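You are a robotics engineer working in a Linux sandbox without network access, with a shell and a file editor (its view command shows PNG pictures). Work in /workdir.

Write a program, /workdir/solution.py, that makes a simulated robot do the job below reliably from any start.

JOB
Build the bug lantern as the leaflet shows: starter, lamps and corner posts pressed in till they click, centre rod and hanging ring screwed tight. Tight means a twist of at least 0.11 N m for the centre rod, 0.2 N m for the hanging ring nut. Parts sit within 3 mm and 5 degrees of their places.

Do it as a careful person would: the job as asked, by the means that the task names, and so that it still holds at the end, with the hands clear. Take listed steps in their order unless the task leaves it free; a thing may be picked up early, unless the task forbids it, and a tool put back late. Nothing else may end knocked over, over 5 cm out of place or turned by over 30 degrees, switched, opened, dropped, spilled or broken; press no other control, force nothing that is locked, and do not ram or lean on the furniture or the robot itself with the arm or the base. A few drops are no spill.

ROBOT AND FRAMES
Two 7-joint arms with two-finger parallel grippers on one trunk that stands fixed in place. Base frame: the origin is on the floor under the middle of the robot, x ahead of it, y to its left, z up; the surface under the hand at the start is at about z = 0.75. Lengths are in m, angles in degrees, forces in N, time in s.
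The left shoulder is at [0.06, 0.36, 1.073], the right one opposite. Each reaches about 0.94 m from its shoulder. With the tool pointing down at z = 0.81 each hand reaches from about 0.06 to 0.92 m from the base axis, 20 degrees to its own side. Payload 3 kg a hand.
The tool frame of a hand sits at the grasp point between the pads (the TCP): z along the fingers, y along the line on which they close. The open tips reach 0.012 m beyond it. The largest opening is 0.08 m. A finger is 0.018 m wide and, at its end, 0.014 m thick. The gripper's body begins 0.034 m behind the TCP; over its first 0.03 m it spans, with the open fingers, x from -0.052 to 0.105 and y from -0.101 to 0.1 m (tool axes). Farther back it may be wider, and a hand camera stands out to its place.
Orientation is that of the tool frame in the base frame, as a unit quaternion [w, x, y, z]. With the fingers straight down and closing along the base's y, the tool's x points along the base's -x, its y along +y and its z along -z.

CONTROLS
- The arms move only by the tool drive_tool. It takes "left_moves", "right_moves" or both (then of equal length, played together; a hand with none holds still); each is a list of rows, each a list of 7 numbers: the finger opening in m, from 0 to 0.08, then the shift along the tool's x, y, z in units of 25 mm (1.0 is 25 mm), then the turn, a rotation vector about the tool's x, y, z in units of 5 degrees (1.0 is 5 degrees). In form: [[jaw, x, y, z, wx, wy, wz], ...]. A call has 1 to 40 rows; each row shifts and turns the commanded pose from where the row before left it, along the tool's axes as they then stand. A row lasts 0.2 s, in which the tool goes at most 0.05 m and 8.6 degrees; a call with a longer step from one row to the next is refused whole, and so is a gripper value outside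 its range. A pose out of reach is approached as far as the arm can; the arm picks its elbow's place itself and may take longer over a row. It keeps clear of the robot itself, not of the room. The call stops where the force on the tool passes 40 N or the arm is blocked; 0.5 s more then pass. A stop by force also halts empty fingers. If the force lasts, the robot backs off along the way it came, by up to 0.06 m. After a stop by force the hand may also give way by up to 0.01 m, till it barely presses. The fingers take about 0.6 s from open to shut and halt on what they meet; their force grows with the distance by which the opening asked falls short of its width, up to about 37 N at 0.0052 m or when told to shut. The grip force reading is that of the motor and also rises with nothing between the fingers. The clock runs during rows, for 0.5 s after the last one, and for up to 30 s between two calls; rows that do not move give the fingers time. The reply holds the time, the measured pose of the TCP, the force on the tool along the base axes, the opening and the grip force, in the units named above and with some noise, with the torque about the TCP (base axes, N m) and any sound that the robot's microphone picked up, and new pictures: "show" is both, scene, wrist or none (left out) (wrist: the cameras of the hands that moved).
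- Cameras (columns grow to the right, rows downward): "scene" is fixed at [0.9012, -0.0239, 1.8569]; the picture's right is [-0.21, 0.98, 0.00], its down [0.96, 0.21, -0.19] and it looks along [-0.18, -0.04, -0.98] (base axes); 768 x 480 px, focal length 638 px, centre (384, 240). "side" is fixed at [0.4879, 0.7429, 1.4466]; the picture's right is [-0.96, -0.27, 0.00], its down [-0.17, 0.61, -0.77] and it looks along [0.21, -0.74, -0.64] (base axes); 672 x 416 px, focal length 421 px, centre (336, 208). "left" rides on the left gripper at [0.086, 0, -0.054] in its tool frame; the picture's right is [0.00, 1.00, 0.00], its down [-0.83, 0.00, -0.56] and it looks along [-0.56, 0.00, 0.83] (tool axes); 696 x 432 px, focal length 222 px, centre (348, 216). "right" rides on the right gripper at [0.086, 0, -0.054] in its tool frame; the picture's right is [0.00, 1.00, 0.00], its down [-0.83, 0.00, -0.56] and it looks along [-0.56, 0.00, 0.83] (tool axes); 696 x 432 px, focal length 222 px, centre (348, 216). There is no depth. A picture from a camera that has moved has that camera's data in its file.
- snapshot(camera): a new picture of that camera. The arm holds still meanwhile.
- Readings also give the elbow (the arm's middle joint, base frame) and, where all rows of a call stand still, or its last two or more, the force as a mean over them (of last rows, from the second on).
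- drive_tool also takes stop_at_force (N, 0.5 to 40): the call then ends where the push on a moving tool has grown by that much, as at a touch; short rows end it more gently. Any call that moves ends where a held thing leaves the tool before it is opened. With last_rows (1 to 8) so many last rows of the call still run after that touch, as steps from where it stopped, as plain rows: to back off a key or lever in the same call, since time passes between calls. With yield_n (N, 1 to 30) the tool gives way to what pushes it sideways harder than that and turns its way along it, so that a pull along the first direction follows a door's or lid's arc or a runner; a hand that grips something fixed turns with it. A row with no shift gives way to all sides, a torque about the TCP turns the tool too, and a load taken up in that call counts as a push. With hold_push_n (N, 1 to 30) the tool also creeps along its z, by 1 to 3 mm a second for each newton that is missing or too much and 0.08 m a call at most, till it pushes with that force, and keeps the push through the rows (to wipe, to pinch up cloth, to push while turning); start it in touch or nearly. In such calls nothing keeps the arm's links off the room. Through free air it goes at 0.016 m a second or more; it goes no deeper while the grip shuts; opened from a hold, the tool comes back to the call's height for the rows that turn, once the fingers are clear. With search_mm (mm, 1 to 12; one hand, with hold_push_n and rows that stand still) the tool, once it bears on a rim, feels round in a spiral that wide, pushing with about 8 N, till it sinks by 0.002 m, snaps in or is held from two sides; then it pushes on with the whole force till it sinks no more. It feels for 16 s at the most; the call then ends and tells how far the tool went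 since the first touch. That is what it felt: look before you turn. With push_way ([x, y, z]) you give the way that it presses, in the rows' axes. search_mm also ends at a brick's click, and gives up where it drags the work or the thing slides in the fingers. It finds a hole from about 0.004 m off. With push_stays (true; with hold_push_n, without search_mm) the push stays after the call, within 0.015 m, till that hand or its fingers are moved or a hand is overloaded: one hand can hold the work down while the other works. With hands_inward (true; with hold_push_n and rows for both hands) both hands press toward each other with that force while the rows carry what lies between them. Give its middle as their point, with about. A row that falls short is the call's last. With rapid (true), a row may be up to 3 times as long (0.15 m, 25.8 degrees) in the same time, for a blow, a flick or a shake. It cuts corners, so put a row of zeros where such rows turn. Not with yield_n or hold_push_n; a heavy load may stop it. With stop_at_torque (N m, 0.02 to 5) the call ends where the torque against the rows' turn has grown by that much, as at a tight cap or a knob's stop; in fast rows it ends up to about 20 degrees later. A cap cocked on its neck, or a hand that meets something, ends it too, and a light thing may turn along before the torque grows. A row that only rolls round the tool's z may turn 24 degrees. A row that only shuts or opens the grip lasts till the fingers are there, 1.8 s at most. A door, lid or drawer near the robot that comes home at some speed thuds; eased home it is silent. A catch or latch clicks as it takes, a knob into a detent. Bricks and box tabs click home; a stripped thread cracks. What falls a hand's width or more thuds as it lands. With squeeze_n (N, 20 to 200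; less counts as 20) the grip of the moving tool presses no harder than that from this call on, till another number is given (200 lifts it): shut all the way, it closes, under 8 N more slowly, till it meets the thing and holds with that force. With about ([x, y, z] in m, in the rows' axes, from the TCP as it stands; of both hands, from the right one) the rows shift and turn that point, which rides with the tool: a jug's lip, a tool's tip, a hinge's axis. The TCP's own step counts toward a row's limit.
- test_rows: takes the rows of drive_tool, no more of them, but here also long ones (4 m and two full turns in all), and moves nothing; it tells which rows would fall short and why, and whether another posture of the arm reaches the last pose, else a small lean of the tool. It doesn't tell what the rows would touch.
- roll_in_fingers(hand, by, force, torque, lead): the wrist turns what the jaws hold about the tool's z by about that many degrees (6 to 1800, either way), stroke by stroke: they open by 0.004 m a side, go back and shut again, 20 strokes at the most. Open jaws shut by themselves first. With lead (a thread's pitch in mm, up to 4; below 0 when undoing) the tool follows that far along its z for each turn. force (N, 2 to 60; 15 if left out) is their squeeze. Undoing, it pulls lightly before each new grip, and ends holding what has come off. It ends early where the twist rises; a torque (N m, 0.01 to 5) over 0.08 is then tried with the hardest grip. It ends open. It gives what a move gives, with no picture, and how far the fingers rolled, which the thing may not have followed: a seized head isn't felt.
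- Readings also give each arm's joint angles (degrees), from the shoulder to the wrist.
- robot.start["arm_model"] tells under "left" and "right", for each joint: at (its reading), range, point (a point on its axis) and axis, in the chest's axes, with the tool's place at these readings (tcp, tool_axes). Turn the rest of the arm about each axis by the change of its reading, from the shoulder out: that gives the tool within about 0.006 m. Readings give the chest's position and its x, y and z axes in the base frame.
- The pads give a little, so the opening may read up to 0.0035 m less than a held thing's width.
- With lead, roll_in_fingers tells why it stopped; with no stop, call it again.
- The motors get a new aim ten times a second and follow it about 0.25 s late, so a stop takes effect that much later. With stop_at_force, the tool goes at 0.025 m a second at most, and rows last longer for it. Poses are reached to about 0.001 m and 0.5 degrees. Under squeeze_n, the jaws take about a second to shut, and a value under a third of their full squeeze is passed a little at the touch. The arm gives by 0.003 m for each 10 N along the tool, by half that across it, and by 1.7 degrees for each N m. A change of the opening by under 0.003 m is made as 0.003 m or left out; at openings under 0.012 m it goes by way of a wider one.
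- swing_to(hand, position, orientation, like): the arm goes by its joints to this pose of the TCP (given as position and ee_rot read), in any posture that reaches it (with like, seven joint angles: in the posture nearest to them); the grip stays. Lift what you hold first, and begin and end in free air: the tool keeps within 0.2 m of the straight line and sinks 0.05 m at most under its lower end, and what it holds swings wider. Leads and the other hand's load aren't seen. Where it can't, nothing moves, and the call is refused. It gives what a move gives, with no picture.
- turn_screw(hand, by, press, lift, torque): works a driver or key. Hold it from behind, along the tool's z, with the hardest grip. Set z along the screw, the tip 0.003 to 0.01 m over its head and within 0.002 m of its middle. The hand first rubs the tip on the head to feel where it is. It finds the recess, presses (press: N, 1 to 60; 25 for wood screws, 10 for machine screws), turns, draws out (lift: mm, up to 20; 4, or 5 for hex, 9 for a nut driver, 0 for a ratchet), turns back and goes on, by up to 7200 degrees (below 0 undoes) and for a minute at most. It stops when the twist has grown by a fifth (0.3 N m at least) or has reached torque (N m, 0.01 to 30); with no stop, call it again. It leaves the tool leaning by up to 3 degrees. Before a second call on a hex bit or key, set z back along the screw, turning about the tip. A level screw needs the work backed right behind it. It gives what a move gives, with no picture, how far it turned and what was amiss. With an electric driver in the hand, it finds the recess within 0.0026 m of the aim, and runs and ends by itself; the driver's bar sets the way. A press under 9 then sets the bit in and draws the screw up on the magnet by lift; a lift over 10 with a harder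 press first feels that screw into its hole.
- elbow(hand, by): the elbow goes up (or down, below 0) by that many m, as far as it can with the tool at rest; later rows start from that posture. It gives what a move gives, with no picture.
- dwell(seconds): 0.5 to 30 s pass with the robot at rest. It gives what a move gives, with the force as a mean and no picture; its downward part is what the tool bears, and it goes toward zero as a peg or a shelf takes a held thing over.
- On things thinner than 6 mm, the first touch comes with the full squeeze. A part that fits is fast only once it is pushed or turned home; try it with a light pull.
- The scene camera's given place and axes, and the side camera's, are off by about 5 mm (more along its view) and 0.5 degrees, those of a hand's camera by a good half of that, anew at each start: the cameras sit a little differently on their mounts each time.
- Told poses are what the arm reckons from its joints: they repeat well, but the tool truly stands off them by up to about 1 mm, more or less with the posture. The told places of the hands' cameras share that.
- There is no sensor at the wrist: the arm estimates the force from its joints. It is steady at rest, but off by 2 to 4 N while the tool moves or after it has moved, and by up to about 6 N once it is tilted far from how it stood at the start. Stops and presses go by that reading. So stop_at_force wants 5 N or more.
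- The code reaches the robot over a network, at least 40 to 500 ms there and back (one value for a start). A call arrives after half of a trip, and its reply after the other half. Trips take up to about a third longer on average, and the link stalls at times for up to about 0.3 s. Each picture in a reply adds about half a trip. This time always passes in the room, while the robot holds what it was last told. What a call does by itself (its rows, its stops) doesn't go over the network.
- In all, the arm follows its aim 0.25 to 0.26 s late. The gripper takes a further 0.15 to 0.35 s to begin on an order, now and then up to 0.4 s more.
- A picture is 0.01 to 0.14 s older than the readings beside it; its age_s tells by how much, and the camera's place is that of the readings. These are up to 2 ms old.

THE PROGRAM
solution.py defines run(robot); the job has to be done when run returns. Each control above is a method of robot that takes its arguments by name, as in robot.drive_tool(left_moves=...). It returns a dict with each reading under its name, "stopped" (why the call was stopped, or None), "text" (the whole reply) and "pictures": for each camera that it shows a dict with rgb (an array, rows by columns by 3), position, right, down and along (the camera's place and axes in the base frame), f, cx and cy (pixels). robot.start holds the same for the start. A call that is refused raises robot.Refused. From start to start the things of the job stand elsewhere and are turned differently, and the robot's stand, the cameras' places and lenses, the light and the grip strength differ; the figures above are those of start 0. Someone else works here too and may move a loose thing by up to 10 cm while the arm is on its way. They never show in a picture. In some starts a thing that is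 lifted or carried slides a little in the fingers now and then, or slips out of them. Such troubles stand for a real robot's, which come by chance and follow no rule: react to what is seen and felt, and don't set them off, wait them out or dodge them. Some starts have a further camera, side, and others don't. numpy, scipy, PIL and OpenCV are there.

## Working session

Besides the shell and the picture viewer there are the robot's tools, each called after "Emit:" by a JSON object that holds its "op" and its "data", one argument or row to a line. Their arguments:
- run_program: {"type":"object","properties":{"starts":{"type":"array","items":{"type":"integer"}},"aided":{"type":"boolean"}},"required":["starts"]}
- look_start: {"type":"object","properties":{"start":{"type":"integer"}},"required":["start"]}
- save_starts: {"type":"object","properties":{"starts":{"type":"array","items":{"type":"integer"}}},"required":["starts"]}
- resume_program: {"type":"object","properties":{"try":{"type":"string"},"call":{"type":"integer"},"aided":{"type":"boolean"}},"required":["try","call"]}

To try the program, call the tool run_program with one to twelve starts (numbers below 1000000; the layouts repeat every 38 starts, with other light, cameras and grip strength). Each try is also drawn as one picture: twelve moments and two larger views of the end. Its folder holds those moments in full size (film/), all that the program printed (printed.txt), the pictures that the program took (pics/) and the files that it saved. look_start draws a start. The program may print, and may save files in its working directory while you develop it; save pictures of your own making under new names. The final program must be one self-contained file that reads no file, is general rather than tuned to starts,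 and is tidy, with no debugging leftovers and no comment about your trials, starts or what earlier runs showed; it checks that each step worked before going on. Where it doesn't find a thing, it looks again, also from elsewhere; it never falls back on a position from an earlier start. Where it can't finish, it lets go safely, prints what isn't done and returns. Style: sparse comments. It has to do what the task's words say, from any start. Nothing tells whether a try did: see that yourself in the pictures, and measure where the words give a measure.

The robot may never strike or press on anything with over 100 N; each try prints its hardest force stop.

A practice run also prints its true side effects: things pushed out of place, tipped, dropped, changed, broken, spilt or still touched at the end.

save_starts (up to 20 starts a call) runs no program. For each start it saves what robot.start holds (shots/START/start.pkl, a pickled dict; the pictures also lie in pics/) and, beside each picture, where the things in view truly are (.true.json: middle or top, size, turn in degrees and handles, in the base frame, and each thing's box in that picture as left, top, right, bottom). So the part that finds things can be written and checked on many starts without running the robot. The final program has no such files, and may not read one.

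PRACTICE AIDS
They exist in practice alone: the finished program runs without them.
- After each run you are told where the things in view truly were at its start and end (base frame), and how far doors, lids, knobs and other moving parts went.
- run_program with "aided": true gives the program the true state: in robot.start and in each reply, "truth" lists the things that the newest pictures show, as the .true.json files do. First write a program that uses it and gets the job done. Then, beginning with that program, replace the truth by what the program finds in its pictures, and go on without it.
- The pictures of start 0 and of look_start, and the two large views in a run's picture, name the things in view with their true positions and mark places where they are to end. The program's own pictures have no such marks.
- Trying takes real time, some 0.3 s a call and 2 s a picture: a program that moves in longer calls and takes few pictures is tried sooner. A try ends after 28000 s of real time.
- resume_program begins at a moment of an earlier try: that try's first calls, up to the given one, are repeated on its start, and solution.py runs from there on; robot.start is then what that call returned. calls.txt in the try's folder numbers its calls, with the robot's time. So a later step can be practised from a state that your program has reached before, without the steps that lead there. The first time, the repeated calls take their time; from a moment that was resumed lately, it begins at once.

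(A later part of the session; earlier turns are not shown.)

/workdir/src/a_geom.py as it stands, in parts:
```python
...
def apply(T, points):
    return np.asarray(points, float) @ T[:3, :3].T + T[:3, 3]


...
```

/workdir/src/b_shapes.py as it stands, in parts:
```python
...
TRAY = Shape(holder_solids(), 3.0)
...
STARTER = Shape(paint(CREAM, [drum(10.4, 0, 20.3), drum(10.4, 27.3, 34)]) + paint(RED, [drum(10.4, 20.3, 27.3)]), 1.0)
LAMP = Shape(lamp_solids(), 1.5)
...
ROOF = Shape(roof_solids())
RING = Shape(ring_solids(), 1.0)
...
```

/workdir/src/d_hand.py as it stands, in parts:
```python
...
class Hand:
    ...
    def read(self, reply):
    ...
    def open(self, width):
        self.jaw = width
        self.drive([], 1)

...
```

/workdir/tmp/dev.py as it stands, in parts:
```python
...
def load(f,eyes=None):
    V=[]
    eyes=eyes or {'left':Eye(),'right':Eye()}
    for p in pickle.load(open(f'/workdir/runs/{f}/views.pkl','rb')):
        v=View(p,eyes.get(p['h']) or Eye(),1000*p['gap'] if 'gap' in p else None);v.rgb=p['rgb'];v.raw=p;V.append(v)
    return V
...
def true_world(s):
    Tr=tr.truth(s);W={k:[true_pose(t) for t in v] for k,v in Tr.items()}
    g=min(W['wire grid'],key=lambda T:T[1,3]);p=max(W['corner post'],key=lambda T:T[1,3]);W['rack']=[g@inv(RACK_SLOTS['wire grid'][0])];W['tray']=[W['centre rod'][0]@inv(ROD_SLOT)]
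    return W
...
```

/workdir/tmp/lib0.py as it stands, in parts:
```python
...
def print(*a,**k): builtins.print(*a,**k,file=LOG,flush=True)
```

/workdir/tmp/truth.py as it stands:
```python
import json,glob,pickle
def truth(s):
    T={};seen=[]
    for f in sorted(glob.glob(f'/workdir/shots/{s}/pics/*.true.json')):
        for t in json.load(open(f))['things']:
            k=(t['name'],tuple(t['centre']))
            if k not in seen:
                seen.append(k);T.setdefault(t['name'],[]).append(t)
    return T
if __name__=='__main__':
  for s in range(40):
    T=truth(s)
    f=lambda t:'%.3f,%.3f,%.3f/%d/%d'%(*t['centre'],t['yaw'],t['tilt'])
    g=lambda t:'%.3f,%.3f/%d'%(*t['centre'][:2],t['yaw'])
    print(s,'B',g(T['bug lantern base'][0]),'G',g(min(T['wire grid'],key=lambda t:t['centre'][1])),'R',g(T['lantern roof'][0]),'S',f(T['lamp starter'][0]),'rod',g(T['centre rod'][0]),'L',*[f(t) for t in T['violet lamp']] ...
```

```bash
cd /workdir; cat src/z_dev.py; cat tmp/mock.py; cat tmp/t39.py; cat tmp/lg.sh tmp/lf.sh; ls runs
```

```text
# ================================================================ development hooks
import pickle, time, traceback, sys, os
np.set_printoptions(precision=1, suppress=True, linewidth=220)
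LOG, DUMP, W0, SPY, CAP, OFFSETS = None, None, time.time(), None, 2700, False
TRUE_NAMES = {'base': 'bug lantern base', 'roof': 'lantern roof', 'starter': 'lamp starter', 'lamp': 'violet lamp'}


def note(*a):
    print('%5.0f %5.0f %4.0f' % (time.time() - W0, SPY.t if SPY else 0, time.process_time()), *a, file=LOG, flush=True)


def brief(T):
    return '%s z%s yaw %.1f' % (T[:3, 3], (T[:3, 2] * 100).round().astype(int), yaw_of(T))


def versus(kind, pose):
    if pose is None or not SPY:
        return ''
    mid = apply(pose, kind.shape.middle)
    ts = [t for t in SPY.truth or [] if t['name'] == TRUE_NAMES.get(kind.name, kind.name)]
    if not ts:
        return ''
    t = min(ts, key=lambda t: np.linalg.norm(1000 * np.array(t['centre']) - mid))
    return 'ERR %s tilt %.1f/%s yaw %.1f/%s' % (mid - 1000 * np.array(t['centre']), angle_between(pose[:3, 2], Z), t['tilt'], yaw_of(pose), t['yaw'])


def log_view(job, hand, view):
    if DUMP:
        pic = dict(SPY.picture)
        pic['rgb'] = cv2.imencode('.png', pic['rgb'])[1].tobytes()
        state = [(t.kind.name, t.pose if t.known else None, getattr(t.holder, 'name', None) or (t.holder.kind.name if t.holder else None)) for t in job.things]
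        pickle.dump(dict(pic=pic, hand=hand.name, gap=hand.gap, mount=hand.camera.mount, wood=hand.camera.wood, state=state, truth=SPY.truth, t=SPY.t,
                         other=(job.other(hand).pose, job.other(hand).gap)), DUMP)
        DUMP.flush()
    SPY.views += 1
    note('  view', SPY.views - 1, hand.name)


def log_fit(job, thing, pose, credit, tag='refit'):
    note(' ', tag, thing.kind.name, '%.2f' % credit, '' if pose is None else brief(pose), versus(thing.kind, pose))


def log_mounts(job):
    for h in job.hands:
        note('mount', h.name, untwist(inv(MOUNT) @ h.camera.mount).round(2).tolist())


def log_sight(job, hand, k, T, q):
    note('  sight%d %.2f' % (k, q), untwist(inv(hand.pose) @ T @ inv(hand.taken)), versus(hand.part.kind, T))


def grip_text(g):
    return 'spot(%g,%g,w%g) at %s along %s x %s skew %g cost %.1f' % (g.spot.x, g.spot.z, g.spot.width, g.tool[:3, 3], (100 * g.tool[:3, 2]).round(), (100 * g.tool[:3, 0]).round(), g.skew, g.cost)


def log_pick(job, hand, part, grip):
    T = part.pose @ grip.tool
    note('PICK', part.kind.name, hand.name, grip_text(grip), 'lean %.0f' % angle_between(T[:3, 2], -Z), hand.arm.solve(T[None])[0][0].round())


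def log_placing(job, hand, p):
    T = above(p.holder.pose @ p.seat, p.early) @ inv(hand.part.place)
    note('PLACE', hand.part.kind.name, hand.name, p.seat[:3, 3], 'early', p.early, 'cost %.1f' % p.cost, 'lean %.0f' % angle_between(T[:3, 2], -Z),
         'room %.1f' % room(skin_of(job.bodies(hand.part)), T, hand.grip.release), hand.arm.solve(T[None])[0][0].round())


def dev_offset(hand, goal, attempt):
    if OFFSETS and not attempt:
        a, r = RNG.uniform(0, 6.3), RNG.uniform(2, 4)
        note('  OFFSET', np.array([r * np.cos(a), r * np.sin(a)]))
        goal = shift(r * np.cos(a), r * np.sin(a), 0) @ goal
        hand.move(shift((goal - hand.pose)[:2, 3], 0) @ hand.pose, still=2)
    return goal


class Spy:
    def __init__(s, robot):
        s.robot, s.start, s.Refused, s.t, s.truth, s.views, s.n = robot, robot.start, robot.Refused, 0, robot.start.get('truth'), 0, 0
        s.all_truth, s.tcps = {}, [np.zeros(3)]
        s.learn()

    def learn(s, r=None):
        tcps = [1000 * np.array(r[h + '_position']) for h in ('left', 'right')] if r and 'left_position' in r else s.tcps
        s.tcps = tcps
        for t in s.truth or []:
            c, old = 1000 * np.array(t['centre']), s.all_truth.setdefault(t['name'], [])
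            if not any(np.linalg.norm(c - o) < 8 for o in old):
                if old and min(np.linalg.norm(c - p) for p in tcps) > 125:
                    note('JUMP', t['name'], c, t['yaw'], t['tilt'], 'nearest before', min(old, key=lambda o: np.linalg.norm(c - o)))
                old.append(c)

    def __getattr__(s, name):
        def call(**k):
            s.n += 1
            try:
                r = getattr(s.robot, name)(**k)
            except s.Refused as e:
                note('    REFUSED', name, e)
                raise
            s.truth, s.t = r.get('truth', s.truth), r.get('time_s', s.t)
            s.learn(r)
            if s.t > CAP:
                raise TimeoutError
            if name == 'snapshot':
                s.picture = r['pictures'][k['camera']]
            elif name == 'test_rows':
                note('    #%d test' % s.n, r['text'][:200])
            else:
                h = k.get('hand') or ('left' if 'left_moves' in k else 'right')
                opts = {a: b for a, b in k.items() if not a.endswith('moves') and a not in ('hand', 'position', 'orientation', 'like')}
                extra = {a: b for a, b in r.items() if a in ('heard', 'fingers rolled', 'strokes', 'stops so far', h + '_mean force') or (name == 'roll_in_fingers' and not a.startswith(('left', 'right', 'chest', 'tr', 'te', 'pi', 'ti')))}
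                note('    #%d' % s.n, h[0], name[:5], len(k.get(h + '_moves', [])), opts or '', 1000 * np.array(r[h + '_position']), 'q', np.array(r[h + '_joint angles']).round().astype(int),
                     'F', r[h + '_wrist_force'], 'T', r[h + '_torque'], 'gap %.1f/%.0f' % (1000 * r[h + '_finger_gap'], r[h + '_grasp_force']), (r['stopped'] or '')[:130], extra or '')
            return r
        return call


def twist_steps(job, hand, part, steps):
    hand.drive([], 4)
    centre, first = job.base.pose[:3, 3], hand.pose
    for k in range(steps + 1):
        if k:
            hand.move(*[spun(hand.pose, centre, Z, -a) for a in (2, 4, 6)], still=3)
        job.look(job.other(hand))
        torque = hand.torque + np.cross((hand.pose[:3, 3] - centre) / 1000, hand.force)
        note('  TWIST %.1f Tz %.2f axis %.2f gap %.1f' % (apart(first, hand.pose)[1], hand.torque[2], torque[2], hand.gap),
             [(t['name'][-4:], t['yaw'], round(1000 * t['centre'][2])) for t in SPY.truth if t['name'] in ('bug lantern base', 'centre rod') or 'ring' in t['name']])


def screw_trial(job, hand, part, stroke):
    note('  STROKES', stroke + 1, hand.stopped[:40])
    if part.kind.shape is RING:
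        hand.open(14)
        hand.drive([], 3)
        hand.open(0)
        twist_steps(job, hand, part, 9)


def hub_trial(job, hand, part):
    views = [job.look(h) for h in job.hands]
    for vs in (views[:1], views[1:], views):
        T, c = settle(part.kind, part.pose, vs, job.bodies(part), 1, 2.5)
        note('  HEIGHT', (T - part.pose)[:3, 3], '%.2f' % c, versus(part.kind, part.pose))
    if part.kind.shape is ROD:
        spot, seat = Spot(0, 102, 18.4, ROUND), part.place
        grips = [Grip(shift(0, 0, 102) @ spin @ turn(Y, lean) @ turn(X, 180), spot, 0.0) for spin in ROUND for lean in (-45, -52, 45, 52)]
        grips = job.ranked(hand, grips, part)
        grips = [replace(g, cost=g.cost + p.cost) for g, p in zip(grips, job.placings(hand, part, grips, job.base, [seat])) if p]
        if not grips:
            return note('NO HUB GRIP')
        grip = min(grips, key=lambda g: g.cost)
        job.approach(hand, part, grip)
        job.seize(hand, part, grip)
        twist_steps(job, hand, part, 8)
        job.let_go(hand, job.base)
        part.place = seat
        hand.open(grip.opening)
        hand.lift(HOVER + 20)


def dev_run(robot, only=None, files=True):
    global LOG, DUMP, SPY, OFFSETS
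    if files:
        LOG, DUMP = open('log.txt', 'w'), open('views.pkl', 'wb')
    SPY = Spy(robot)
    job = Job(SPY)
    OFFSETS = files and int(os.getcwd()[-1] if os.getcwd()[-1].isdigit() else 1000 * robot.start['left_position'][0]) % 2 == 1
    note('OFFSETS', OFFSETS, os.getcwd())
    persist, advance = job.persist, job.advance

    def skipping(step, done=lambda: True, setbacks=8):
        try:
            persist(step, done, min(setbacks, 5))
        except StopIteration:
            pass
        except Setback as e:
            note('GAVE UP', e)
            job.withdraw()

    def filtered(name):
        if only and not only(job, name):
            raise StopIteration
        advance(name)
    job.persist, job.advance = skipping, filtered
    try:
        job.build()
        job.withdraw()
        note('FINISHED', [p.kind.name for p in job.parts if not p.done])
    except Exception:
        note('CRASH', traceback.format_exc())
    return job


def run(robot):
    dev_run(robot)
# usage: mock.py [render] starts...
exec(open('/workdir/tmp/dev.py').read())
exec(compile(open('/workdir/src/z_dev.py').read(),'/workdir/src/z_dev.py','exec'))
REV={v:k for k,v in TRUE_NAMES.items()}
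class Mock:
    class Refused(Exception): pass
    def __init__(s,n,render):
        s.d=pickle.load(open(f'/workdir/shots/{n}/start.pkl','rb'));s.render=render;s.t=0;rng=np.random.default_rng(n)
        W=true_world(n);s.things=[Thing(KINDS[REV.get(k,k)],T) for k,v in W.items() for T in v]
        for t in s.things:
            low=apply(t.place,t.kind.shape.skin)[:,2].min()-TABLE
            t.place=above(t.place,(4 if low>2 else 0)-low)
        mid=(W['rack'][0]+W['tray'][0])[:3,3]/2
        s.things.append(Thing(KINDS['leaflet'],at(mid[0]+rng.uniform(205,240),mid[1]+rng.uniform(20,110),750,rng.uniform(-12,12))))
        tree=cKDTree([p for p in skin_of([(t.kind.shape,t.pose) for t in s.things]) if p[2]>756])
        R={**pickle.load(open('/workdir/tmp/ringsA.pkl','rb'))[0],**pickle.load(open('/workdir/tmp/ringsB.pkl','rb'))[0]};T=R[n]
        if n in(1,30): T=shift(np.r_[(apply(W['tray'][0],[100,60,0] if n==1 else [0,-60,0])-apply(T,RING.middle))[:2],0])@T
        T=Planner.grounded(type('P',(),{'parts':[]}),Thing(KINDS['hanging ring']),T,100,30);loc=apply(inv(W['tray'][0]),apply(T,RING.middle));T=above(T,4*(loc[0]<125))
        T=min((shift(d,0)@T for d in rng.normal(size=(200,2))*3),key=lambda P:np.linalg.norm((P-T)[:2,3])+50*(tree.query(apply(P,RING.skin))[0].min()<2.5))
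        s.things.append(Thing(KINDS['hanging ring'],T))
        s.base=[t for t in s.things if t.kind.name=='base'][0]
        s.H={}
        for h in('left','right'):
            H=s.H[h]=Hand(type('R',(),{'start':s.d}),h);H.arm.low,H.arm.high=np.array(s.d['arm_model'][h]['range']).T;H.arm.low[3]=30;H.cmd=H.pose;H.push=0;H.mount=MOUNT@twist(rng.normal(size=6)*[1.8,1.8,3,.2,.2,.2])
        s.start=dict(s.d);s.start['pictures']={h:s.picture(h) for h in s.H};s.start['truth']=s.truth();s.warned=set()
    def truth(s): return [dict(name=TRUE_NAMES.get(t.kind.name,t.kind.name),centre=apply(t.pose,t.kind.shape.middle)/1000,yaw=round(yaw_of(t.pose),1),tilt=round(angle_between(t.pose[:3,2],Z),1)) for t in s.things]
    def picture(s,h):
        H=s.H[h];C=H.pose@MOUNT;rgb=np.full((432,696,3),100,np.uint8)
        if s.render:
            M=H.pose@H.mount;px=np.stack(np.meshgrid(np.arange(696),np.arange(432)),-1).reshape(-1,2)+RNG.uniform(-.4,.4,(696*432,2))
            rays=unit(np.c_[(px-[347.5,215.5])/222,np.ones(len(px))])@M[:3,:3].T
            B=[(t.kind.shape,t.pose) for t in s.things]+[(PALM,H.pose)]+finger_bodies(H.pose,H.gap)+s.H['left' if h=='right' else 'right'].bodies()
            out=[]
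            for r in np.array_split(rays,8):
                d,c,n,o=cast(M[:3,3],r,B);out.append(COLOURS[c]*(0.75+0.3*(n@unit(np.array([-.5,.4,.7]))))[:,None])
            rgb=cv2.GaussianBlur(np.vstack(out).reshape(432,696,3),(0,0),.6).clip(0,255).astype(np.uint8)
        return dict(rgb=rgb,position=C[:3,3]/1000,right=C[:3,0],down=C[:3,1],along=C[:3,2],f=222,cx=348,cy=216)
    def reply(s,stopped=None,**k):
        r=dict(stopped=stopped,text='',time_s=s.t,truth=s.truth(),**k)
        for h,H in s.H.items():
            x,y,z,w=Rotation.from_matrix(H.pose[:3,:3]).as_quat()
            r.update({h+'_position':H.pose[:3,3]/1000,h+'_ee_rot':[w,x,y,z],h+'_joint angles':H.joints,h+'_finger_gap':H.gap/1000,h+'_wrist_force':[0,0,round(1.7*H.push,1)],h+'_torque':[0,0,0],h+'_grasp_force':0})
        return r
    def snapshot(s,camera): s.t+=.4;return dict(pictures={camera:s.picture(camera)},truth=s.truth())
    def test_rows(s,**k): return dict(text='')
    def dwell(s,**k): return s.reply()
    def roll_in_fingers(s,**k): return s.reply()
    def swing_to(s,hand,position,orientation,like):
        note('WARN swing');H=s.H[hand];H.joints=np.array(like);H.cmd=H.pose=H.arm.forward(H.joints[None])[0][0];return s.reply()
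    def warn(s,*a):
        if a[:3] not in s.warned: s.warned.add(a[:3]);note('WARN',*a)
    def drive_tool(s,**k):
        h='left' if 'left_moves' in k else 'right';H=s.H[h];O=s.H['left' if h=='right' else 'right'];rows=k[h+'_moves'];assert 0<len(rows)<=40;s.t+=.6;heard={}
        for row in rows:
            assert all(type(v) is float for v in row) and 0<=row[0]<=.08
            d=np.r_[np.array(row[1:4])*25,np.array(row[4:])*5];assert np.linalg.norm(d[:3])<=50 and np.linalg.norm(d[3:])<=(8.6 if d[:5].any() else 24)
            s.t+=max(.2,np.linalg.norm(d[:3])/25*('stop_at_force' in k))
            jaw=row[0]*1000
            if jaw!=H.jaw: s.t+=.8
            H.jaw=jaw
            if H.part and jaw>H.gap:
                p=H.part;H.part=None
                if p.holder is H:
                    p.put(p.pose)
                    for seat in p.kind.seats:
                        if np.linalg.norm((s.base.pose@seat-p.pose)[:2,3])<3: p.put(above(p.pose,(s.base.pose@seat-p.pose)[2,3]-6*(p.kind.name=='centre rod' and getattr(p,'n',0))) if p.kind.fastening=='screw' else min((s.base.pose@above(seat,-6*(p.kind.name=='centre rod'))@S for S in p.kind.turns),key=lambda T:apart(T,p.pose)[1]));p.n=1;break
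                    else:
                        if p is not s.base: p.put(Planner.grounded(type('P',(),{'parts':[]}),p,p.pose,0,30));low=apply(p.pose,p.kind.shape.skin)[:,2].min()-TABLE;note('  released at',round(low,1));p.put(above(p.pose,(4 if low>3 else 0)-low))
            if not H.part and jaw<1:
                dist,p,spot=min(((np.linalg.norm(apply(t.pose,[sp.x,0,sp.z])-H.pose[:3,3]),t,sp) for t in s.things for sp in t.kind.spots if any(abs((t.pose@S)[:3,1]@H.pose[:3,1])>.66 for S in sp.spins)),key=lambda a:a[0])
                if dist<20:
                    y=max(((p.pose@S)[:3,1] for S in spot.spins),key=lambda y:y@H.pose[:3,1]);P=p.pose
                    if spot.spins is not ROUND: P=spun(P,H.pose[:3,3],unit(np.cross(y,H.pose[:3,1])),angle_between(y,H.pose[:3,1]))
                    P=shift(-H.pose[:3,1]*((apply(P,[spot.x,0,spot.z])-H.pose[:3,3])@H.pose[:3,1]))@P
                    p.put(P,H);H.part=p;H.gap=spot.width;p.clicked=False
            if not H.part: H.gap=jaw
            if not d.any(): continue
            H.cmd=H.cmd@twist(d);T=H.cmd;H.push=0
            if H.part and H.part.holder is H and H.part is not s.base:
                P=T@H.part.place
                for seat in H.part.kind.seats:
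                    e=(P-s.base.pose@seat)[:3,3]+[0,0,7*(H.part.kind.fastening=='screw' and 'stop_at_force' not in k)]
                    if np.linalg.norm(e[:2])<2.5 and e[2]<0: H.push=-e[2];T=above(T,H.push);break
                if H.push>9 and not H.part.clicked: heard={'heard':'snap'};H.part.clicked=True
            q,miss=H.arm.solve(T[None],H.joints);H.joints=q[0];H.pose=H.arm.forward(q)[0][0]
            if miss[0]>2: s.warn('short',h,round(s.t/10),miss.round(),H.joints.round())
            for t in s.things:
                if t is not H.part and np.linalg.norm(t.pose[:3,3]-H.pose[:3,3])<450:
                    pts=skin_of([(t.kind.shape,t.pose)]);r=room(pts,H.pose,H.gap)
                    if r<-0.3: s.warn('hand hits',h,t.kind.name,round(r,1))
            if min(headroom(H.pose,H.gap))<0: s.warn('table',h,0)
            r=room(skin_of(O.bodies())[::3],H.pose,H.gap,30)
            if r<5: s.warn('hands meet',h,round(s.t/10),round(r,1))
            if k.get('stop_at_force',40)<40 and H.push>2: H.cmd=H.pose;H.push=0;return s.reply('stopped: force')
        return s.reply(**heard)
render=sys.argv[1]=='render'
if not render:
    def truest(kind,T,taken=()):
        c=[t.pose@S for t in M.things if t.kind.name==kind.name and not any(alike(kind,t.pose,S,10,180) for S in taken) for S in (kind.turns if T is not None else [UP])]
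        return c[0] if T is None else min(c,key=lambda P:sum(apart(P,T)))
    search=lambda kind,views,region,others,taken=():(truest(kind,None,taken),1.)
    settle=track=lambda kind,T,*a:(truest(kind,T),1.)
    def fit(shape,T,*a,**k):
        kind=[k for k in KINDS.values() if k.shape is shape][0];return truest(kind,T),.8,None
    calibrate=lambda *a:None
    joined=lambda b:b[0][0]
    twist_steps=lambda *a:None
for n in sys.argv[1+render:]:
    LOG=open(f'/workdir/tmp/mock/{n}.txt','w');W0=time.time()
    ONLY=os.environ.get('ONLY');M=Mock(int(n),render);dev_run(M,ONLY and (lambda job,name:name.split()[-1] in ONLY),files=False);LOG.close()
    L=open(f'/workdir/tmp/mock/{n}.txt').read().splitlines()
    print(n,"lays",sum("LAY" in l for l in L),'skews',[l.split('skew')[1].split()[0] for l in L if 'PICK' in l and 'skew 0' not in l],L[-1][:150] if L[-1] else L[-2][:150],flush=True)
    for l in L:
        if "WARN" in l or "SETBACK" in l or "GAVE" in l: print('    ',l[:170])
exec(open('/workdir/tmp/dev.py').read())
np.set_printoptions(precision=0)
for n in map(int,sys.argv[1:]):
    d=pickle.load(open(f'/workdir/shots/{n}/start.pkl','rb'));R=type('R',(),{'start':d});W=true_world(n)
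    H=[Hand(R,'left'),Hand(R,'right')]
    th=[Thing(KINDS['base'],W['bug lantern base'][0]),Thing(KINDS['rack'],W['rack'][0]),Thing(KINDS['tray'],W['tray'][0]),Thing(KINDS['leaflet']),Thing(KINDS['roof'],W['lantern roof'][0])]
    P=Planner(H,th)
    for T in W['violet lamp']:
        part=Thing(KINDS['lamp']);part.put(P.grounded(part,T,100));P.things=th+[part]
        if abs(T[2,2])>.5 or P.picks(H[1],part): continue
        out=[]
        for back in (0,4,8):
            for skews in((-48,-40,-30,30,40,48),(-55,55),(-62,62)):
                G=[]
                for g,sk,lean in itertools.product([g for g in P.reaches(part) if g.spot.amid],skews,(-7,0,7)):
                    t=part.pose@g.tool@turn(Y,lean);t=spun(t,t[:3,3],Z,sk);t=shift(-back*unit(t[:2,2]),0)@t
                    G.append(Grip(inv(part.pose)@t,g.spot,0,sk))
                out.append(len(P.ranked(H[1],G,part)))
        m=apply(part.pose,[0,0,61])-H[1].arm.points[0]
        print(n,m[:2],'r %.0f'%np.linalg.norm(m[:2]),'off radial %.0f'%angle_between(unit(m[:2]),T[:2,2]),out)
#!/bin/bash
# condensed log
grep -v '^ *[0-9]* *[0-9]* *[0-9]*     #' $1/log.txt | grep -v '  view ' | grep -v 'watcher \[\|refit rack' | awk '/ sight /{n++; if(n%2==0) next} {print}' | sed -E 's/^ *[0-9]+ +([0-9]+) +[0-9]+/\1/; s/ +/ /g; s/z\[ ?-?[01] -?[01] 100\]//' | cut -c1-${2:-150}
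#!/bin/bash
# full log between sim times $2 and $3
awk -v a=$2 -v b=$3 '$2>=a && $2<=b' $1/log.txt | sed -E "s/^ *[0-9]+ +([0-9]+) +[0-9]+/\1/; s/ +/ /g; s/z\[ ?-?[01] -?[01] 100\]//; s/\{'(left|right)_mean force': [^}]*\}//; s/stop_at_//" | { if [ -z "$5" ]; then sed -E 's/ q \[[^]]*\]//'; else cat; fi; } | cut -c1-${4:-170}
003_start3
004_start3
005_start3
006_start3
007_start3
007_start7
009_start117
009_start193
009_start231
009_start3
009_start41
009_start79
010_start304
010_start305
010_start307
010_start308
010_start309
010_start311
010_start317
010_start318
010_start326
010_start332
010_start333
010_start340
```

View /workdir/start0/pics/000_scene.png

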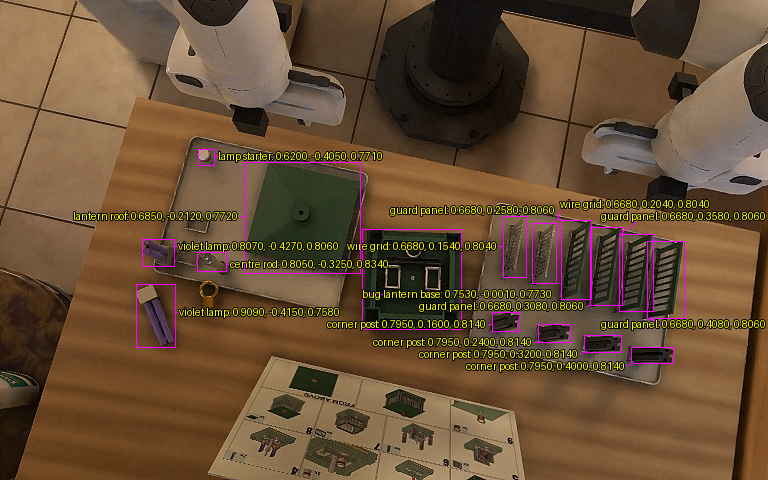

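```bash
cd /workdir; cat tmp/dev.py | head -80; cat > tmp/t41.py <<'E'
exec(open('/workdir/tmp/dev.py').read())
R={**pickle.load(open('/workdir/tmp/ringsA.pkl','rb'))[0],**pickle.load(open('/workdir/tmp/ringsB.pkl','rb'))[0]}
tiles=[]
for n in range(38):
    d=pickle.load(open(f'/workdir/shots/{n}/start.pkl','rb'));Rb=type('R',(),{'start':d});W=true_world(n);H=Hand(Rb,'right');sh=H.arm.points[0]
    L=[T for T in W['violet lamp'] if abs(T[2,2])<.5]
    if not L: continue
    im=np.full((230,300,3),255,np.uint8);c=W['tray'][0][:3,3]
    px=lambda p:np.rint(np.c_[150+(p[:,1]-c[1]+30)*.62,20+(p[:,0]-c[0])*.8*.775+20]).astype(np.int32)
    for shape,T,col in [(TRAY,W['tray'][0],(150,150,150)),(ROOF,W['lantern roof'][0],(0,120,0)),(RING,R[n],(0,160,220)),(STARTER,W['lamp starter'][0],(0,0,200))]+[(LAMP,T,(200,0,150)) for T in W['violet lamp']]:
        for s,_ in shape.solids: cv2.polylines(im,[cv2.convexHull(px(apply(T,s)))],True,col)
    for r in (810,850,889):
        a=np.linspace(-.6,.6,40);cv2.polylines(im,[px(sh+r*np.c_[np.cos(a),np.sin(a),0*a])],False,(255,190,120))
    cv2.putText(im,str(n),(5,220),0,.6,(0,0,0));tiles.append(im)
print(len(tiles))
while len(tiles)%6: tiles.append(tiles[0]*0)
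cv2.imwrite('/workdir/tmp/a.png',np.vstack([np.hstack(tiles[i:i+6]) for i in range(0,len(tiles),6)]))
E
cd tmp; OMP_NUM_THREADS=1 python3 t41.py
```

```text
import sys,pickle,glob,time
for _f in sorted(glob.glob('/workdir/src/[a-f]_*.py')): exec(compile(open(_f).read(),_f,'exec'))
np.set_printoptions(precision=2,suppress=True,linewidth=200)
class Eye:
    def __init__(s,t=(0,0,0),r=(0,0,0)): s.mount=MOUNT@twist(np.r_[t,r]);s.wood=None
def load(f,eyes=None):
    V=[]
    eyes=eyes or {'left':Eye(),'right':Eye()}
    for p in pickle.load(open(f'/workdir/runs/{f}/views.pkl','rb')):
        v=View(p,eyes.get(p['h']) or Eye(),1000*p['gap'] if 'gap' in p else None);v.rgb=p['rgb'];v.raw=p;V.append(v)
    return V
def E3(): return {'left':Eye([1.09,-0.14,5.56],[-0.015,0.305,-0.06]),'right':Eye([1.63,5.13,2.2],[-0.16,0.316,0.095])}
def overlay(v,bodies,others=[],size=700,pad=12,focus=None,blocked=True,gamma=0.65):
    P=[]
    for i,(s,T) in enumerate(bodies):
        e,st,w=outline(v,s,T,[b for j,b in enumerate(bodies) if j!=i]+others+(v.blockers if blocked else []),3000)
        if len(e): P.append(np.c_[v.project(apply(T,e[:,0])),w])
    P=np.vstack(P) if P else np.array([[348,216,1.]])
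    Q=P[:,:2] if focus is None else v.project(focus)
    c=(Q.min(0)+Q.max(0))/2;r=(Q.max(0)-Q.min(0)).max()/2+pad;k=size/2/r
    M=np.array([[k,0,size/2-k*c[0]],[0,k,size/2-k*c[1]]])
    im=cv2.warpAffine(v.rgb[:,:,::-1],M,(size,size),flags=cv2.INTER_CUBIC);im=(255*(im/255.)**gamma).astype(np.uint8)
    for x,y,w in P:
        q=M@[x,y,1];cv2.circle(im,(int(q[0]*8),int(q[1]*8)),9,(0,0,255) if w>0.9 else (255,0,255) if w>0.5 else (255,255,0),-1,cv2.LINE_AA,3)
    return im
def sheet(ims,cols=2,f='/workdir/tmp/a.jpg'):
    ims=list(ims)
    while len(ims)%cols: ims.append(ims[0]*0)
    cv2.imwrite(f,np.vstack([np.hstack(ims[i:i+cols]) for i in range(0,len(ims),cols)]),[1,90])
def at(x,y,z,yaw=0): return shift(x,y,z)@turn(Z,yaw)
import truth as tr
SH={'bug lantern base':BASE,'guard panel':PANEL,'wire grid':GRID,'lantern roof':ROOF,'corner post':POST,'violet lamp':LAMP,'lamp starter':STARTER,'centre rod':ROD}
def true_pose(t):
    h=t['size'][2]*500;T=at(*np.array(t['centre'])*1000,t['yaw'])
    return T@turn(Y,t['tilt'])@shift(0,0,-h)
def true_world(s):
    Tr=tr.truth(s);W={k:[true_pose(t) for t in v] for k,v in Tr.items()}
    g=min(W['wire grid'],key=lambda T:T[1,3]);p=max(W['corner post'],key=lambda T:T[1,3]);W['rack']=[g@inv(RACK_SLOTS['wire grid'][0])];W['tray']=[W['centre rod'][0]@inv(ROD_SLOT)]
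    return W
SH.update(rack=RACK,tray=TRAY)
def start_views(s,cal=True):
    d=pickle.load(open(f'/workdir/shots/{s}/start.pkl','rb'));V={}
    for h,p in d['pictures'].items():
        v=V[h]=View(p,Eye(),80 if h in('left','right') else None);v.rgb=p['rgb']
        if v.gap and cal:
            T,q,H=fit(PAIR80,v.tool,[v],[],[3,3,3,.1,.1,.1],about=v.camera,blocked=False);v.source.mount=inv(T)@v.camera
    return d,V
PAIR80=finger_pair(80)
37
```

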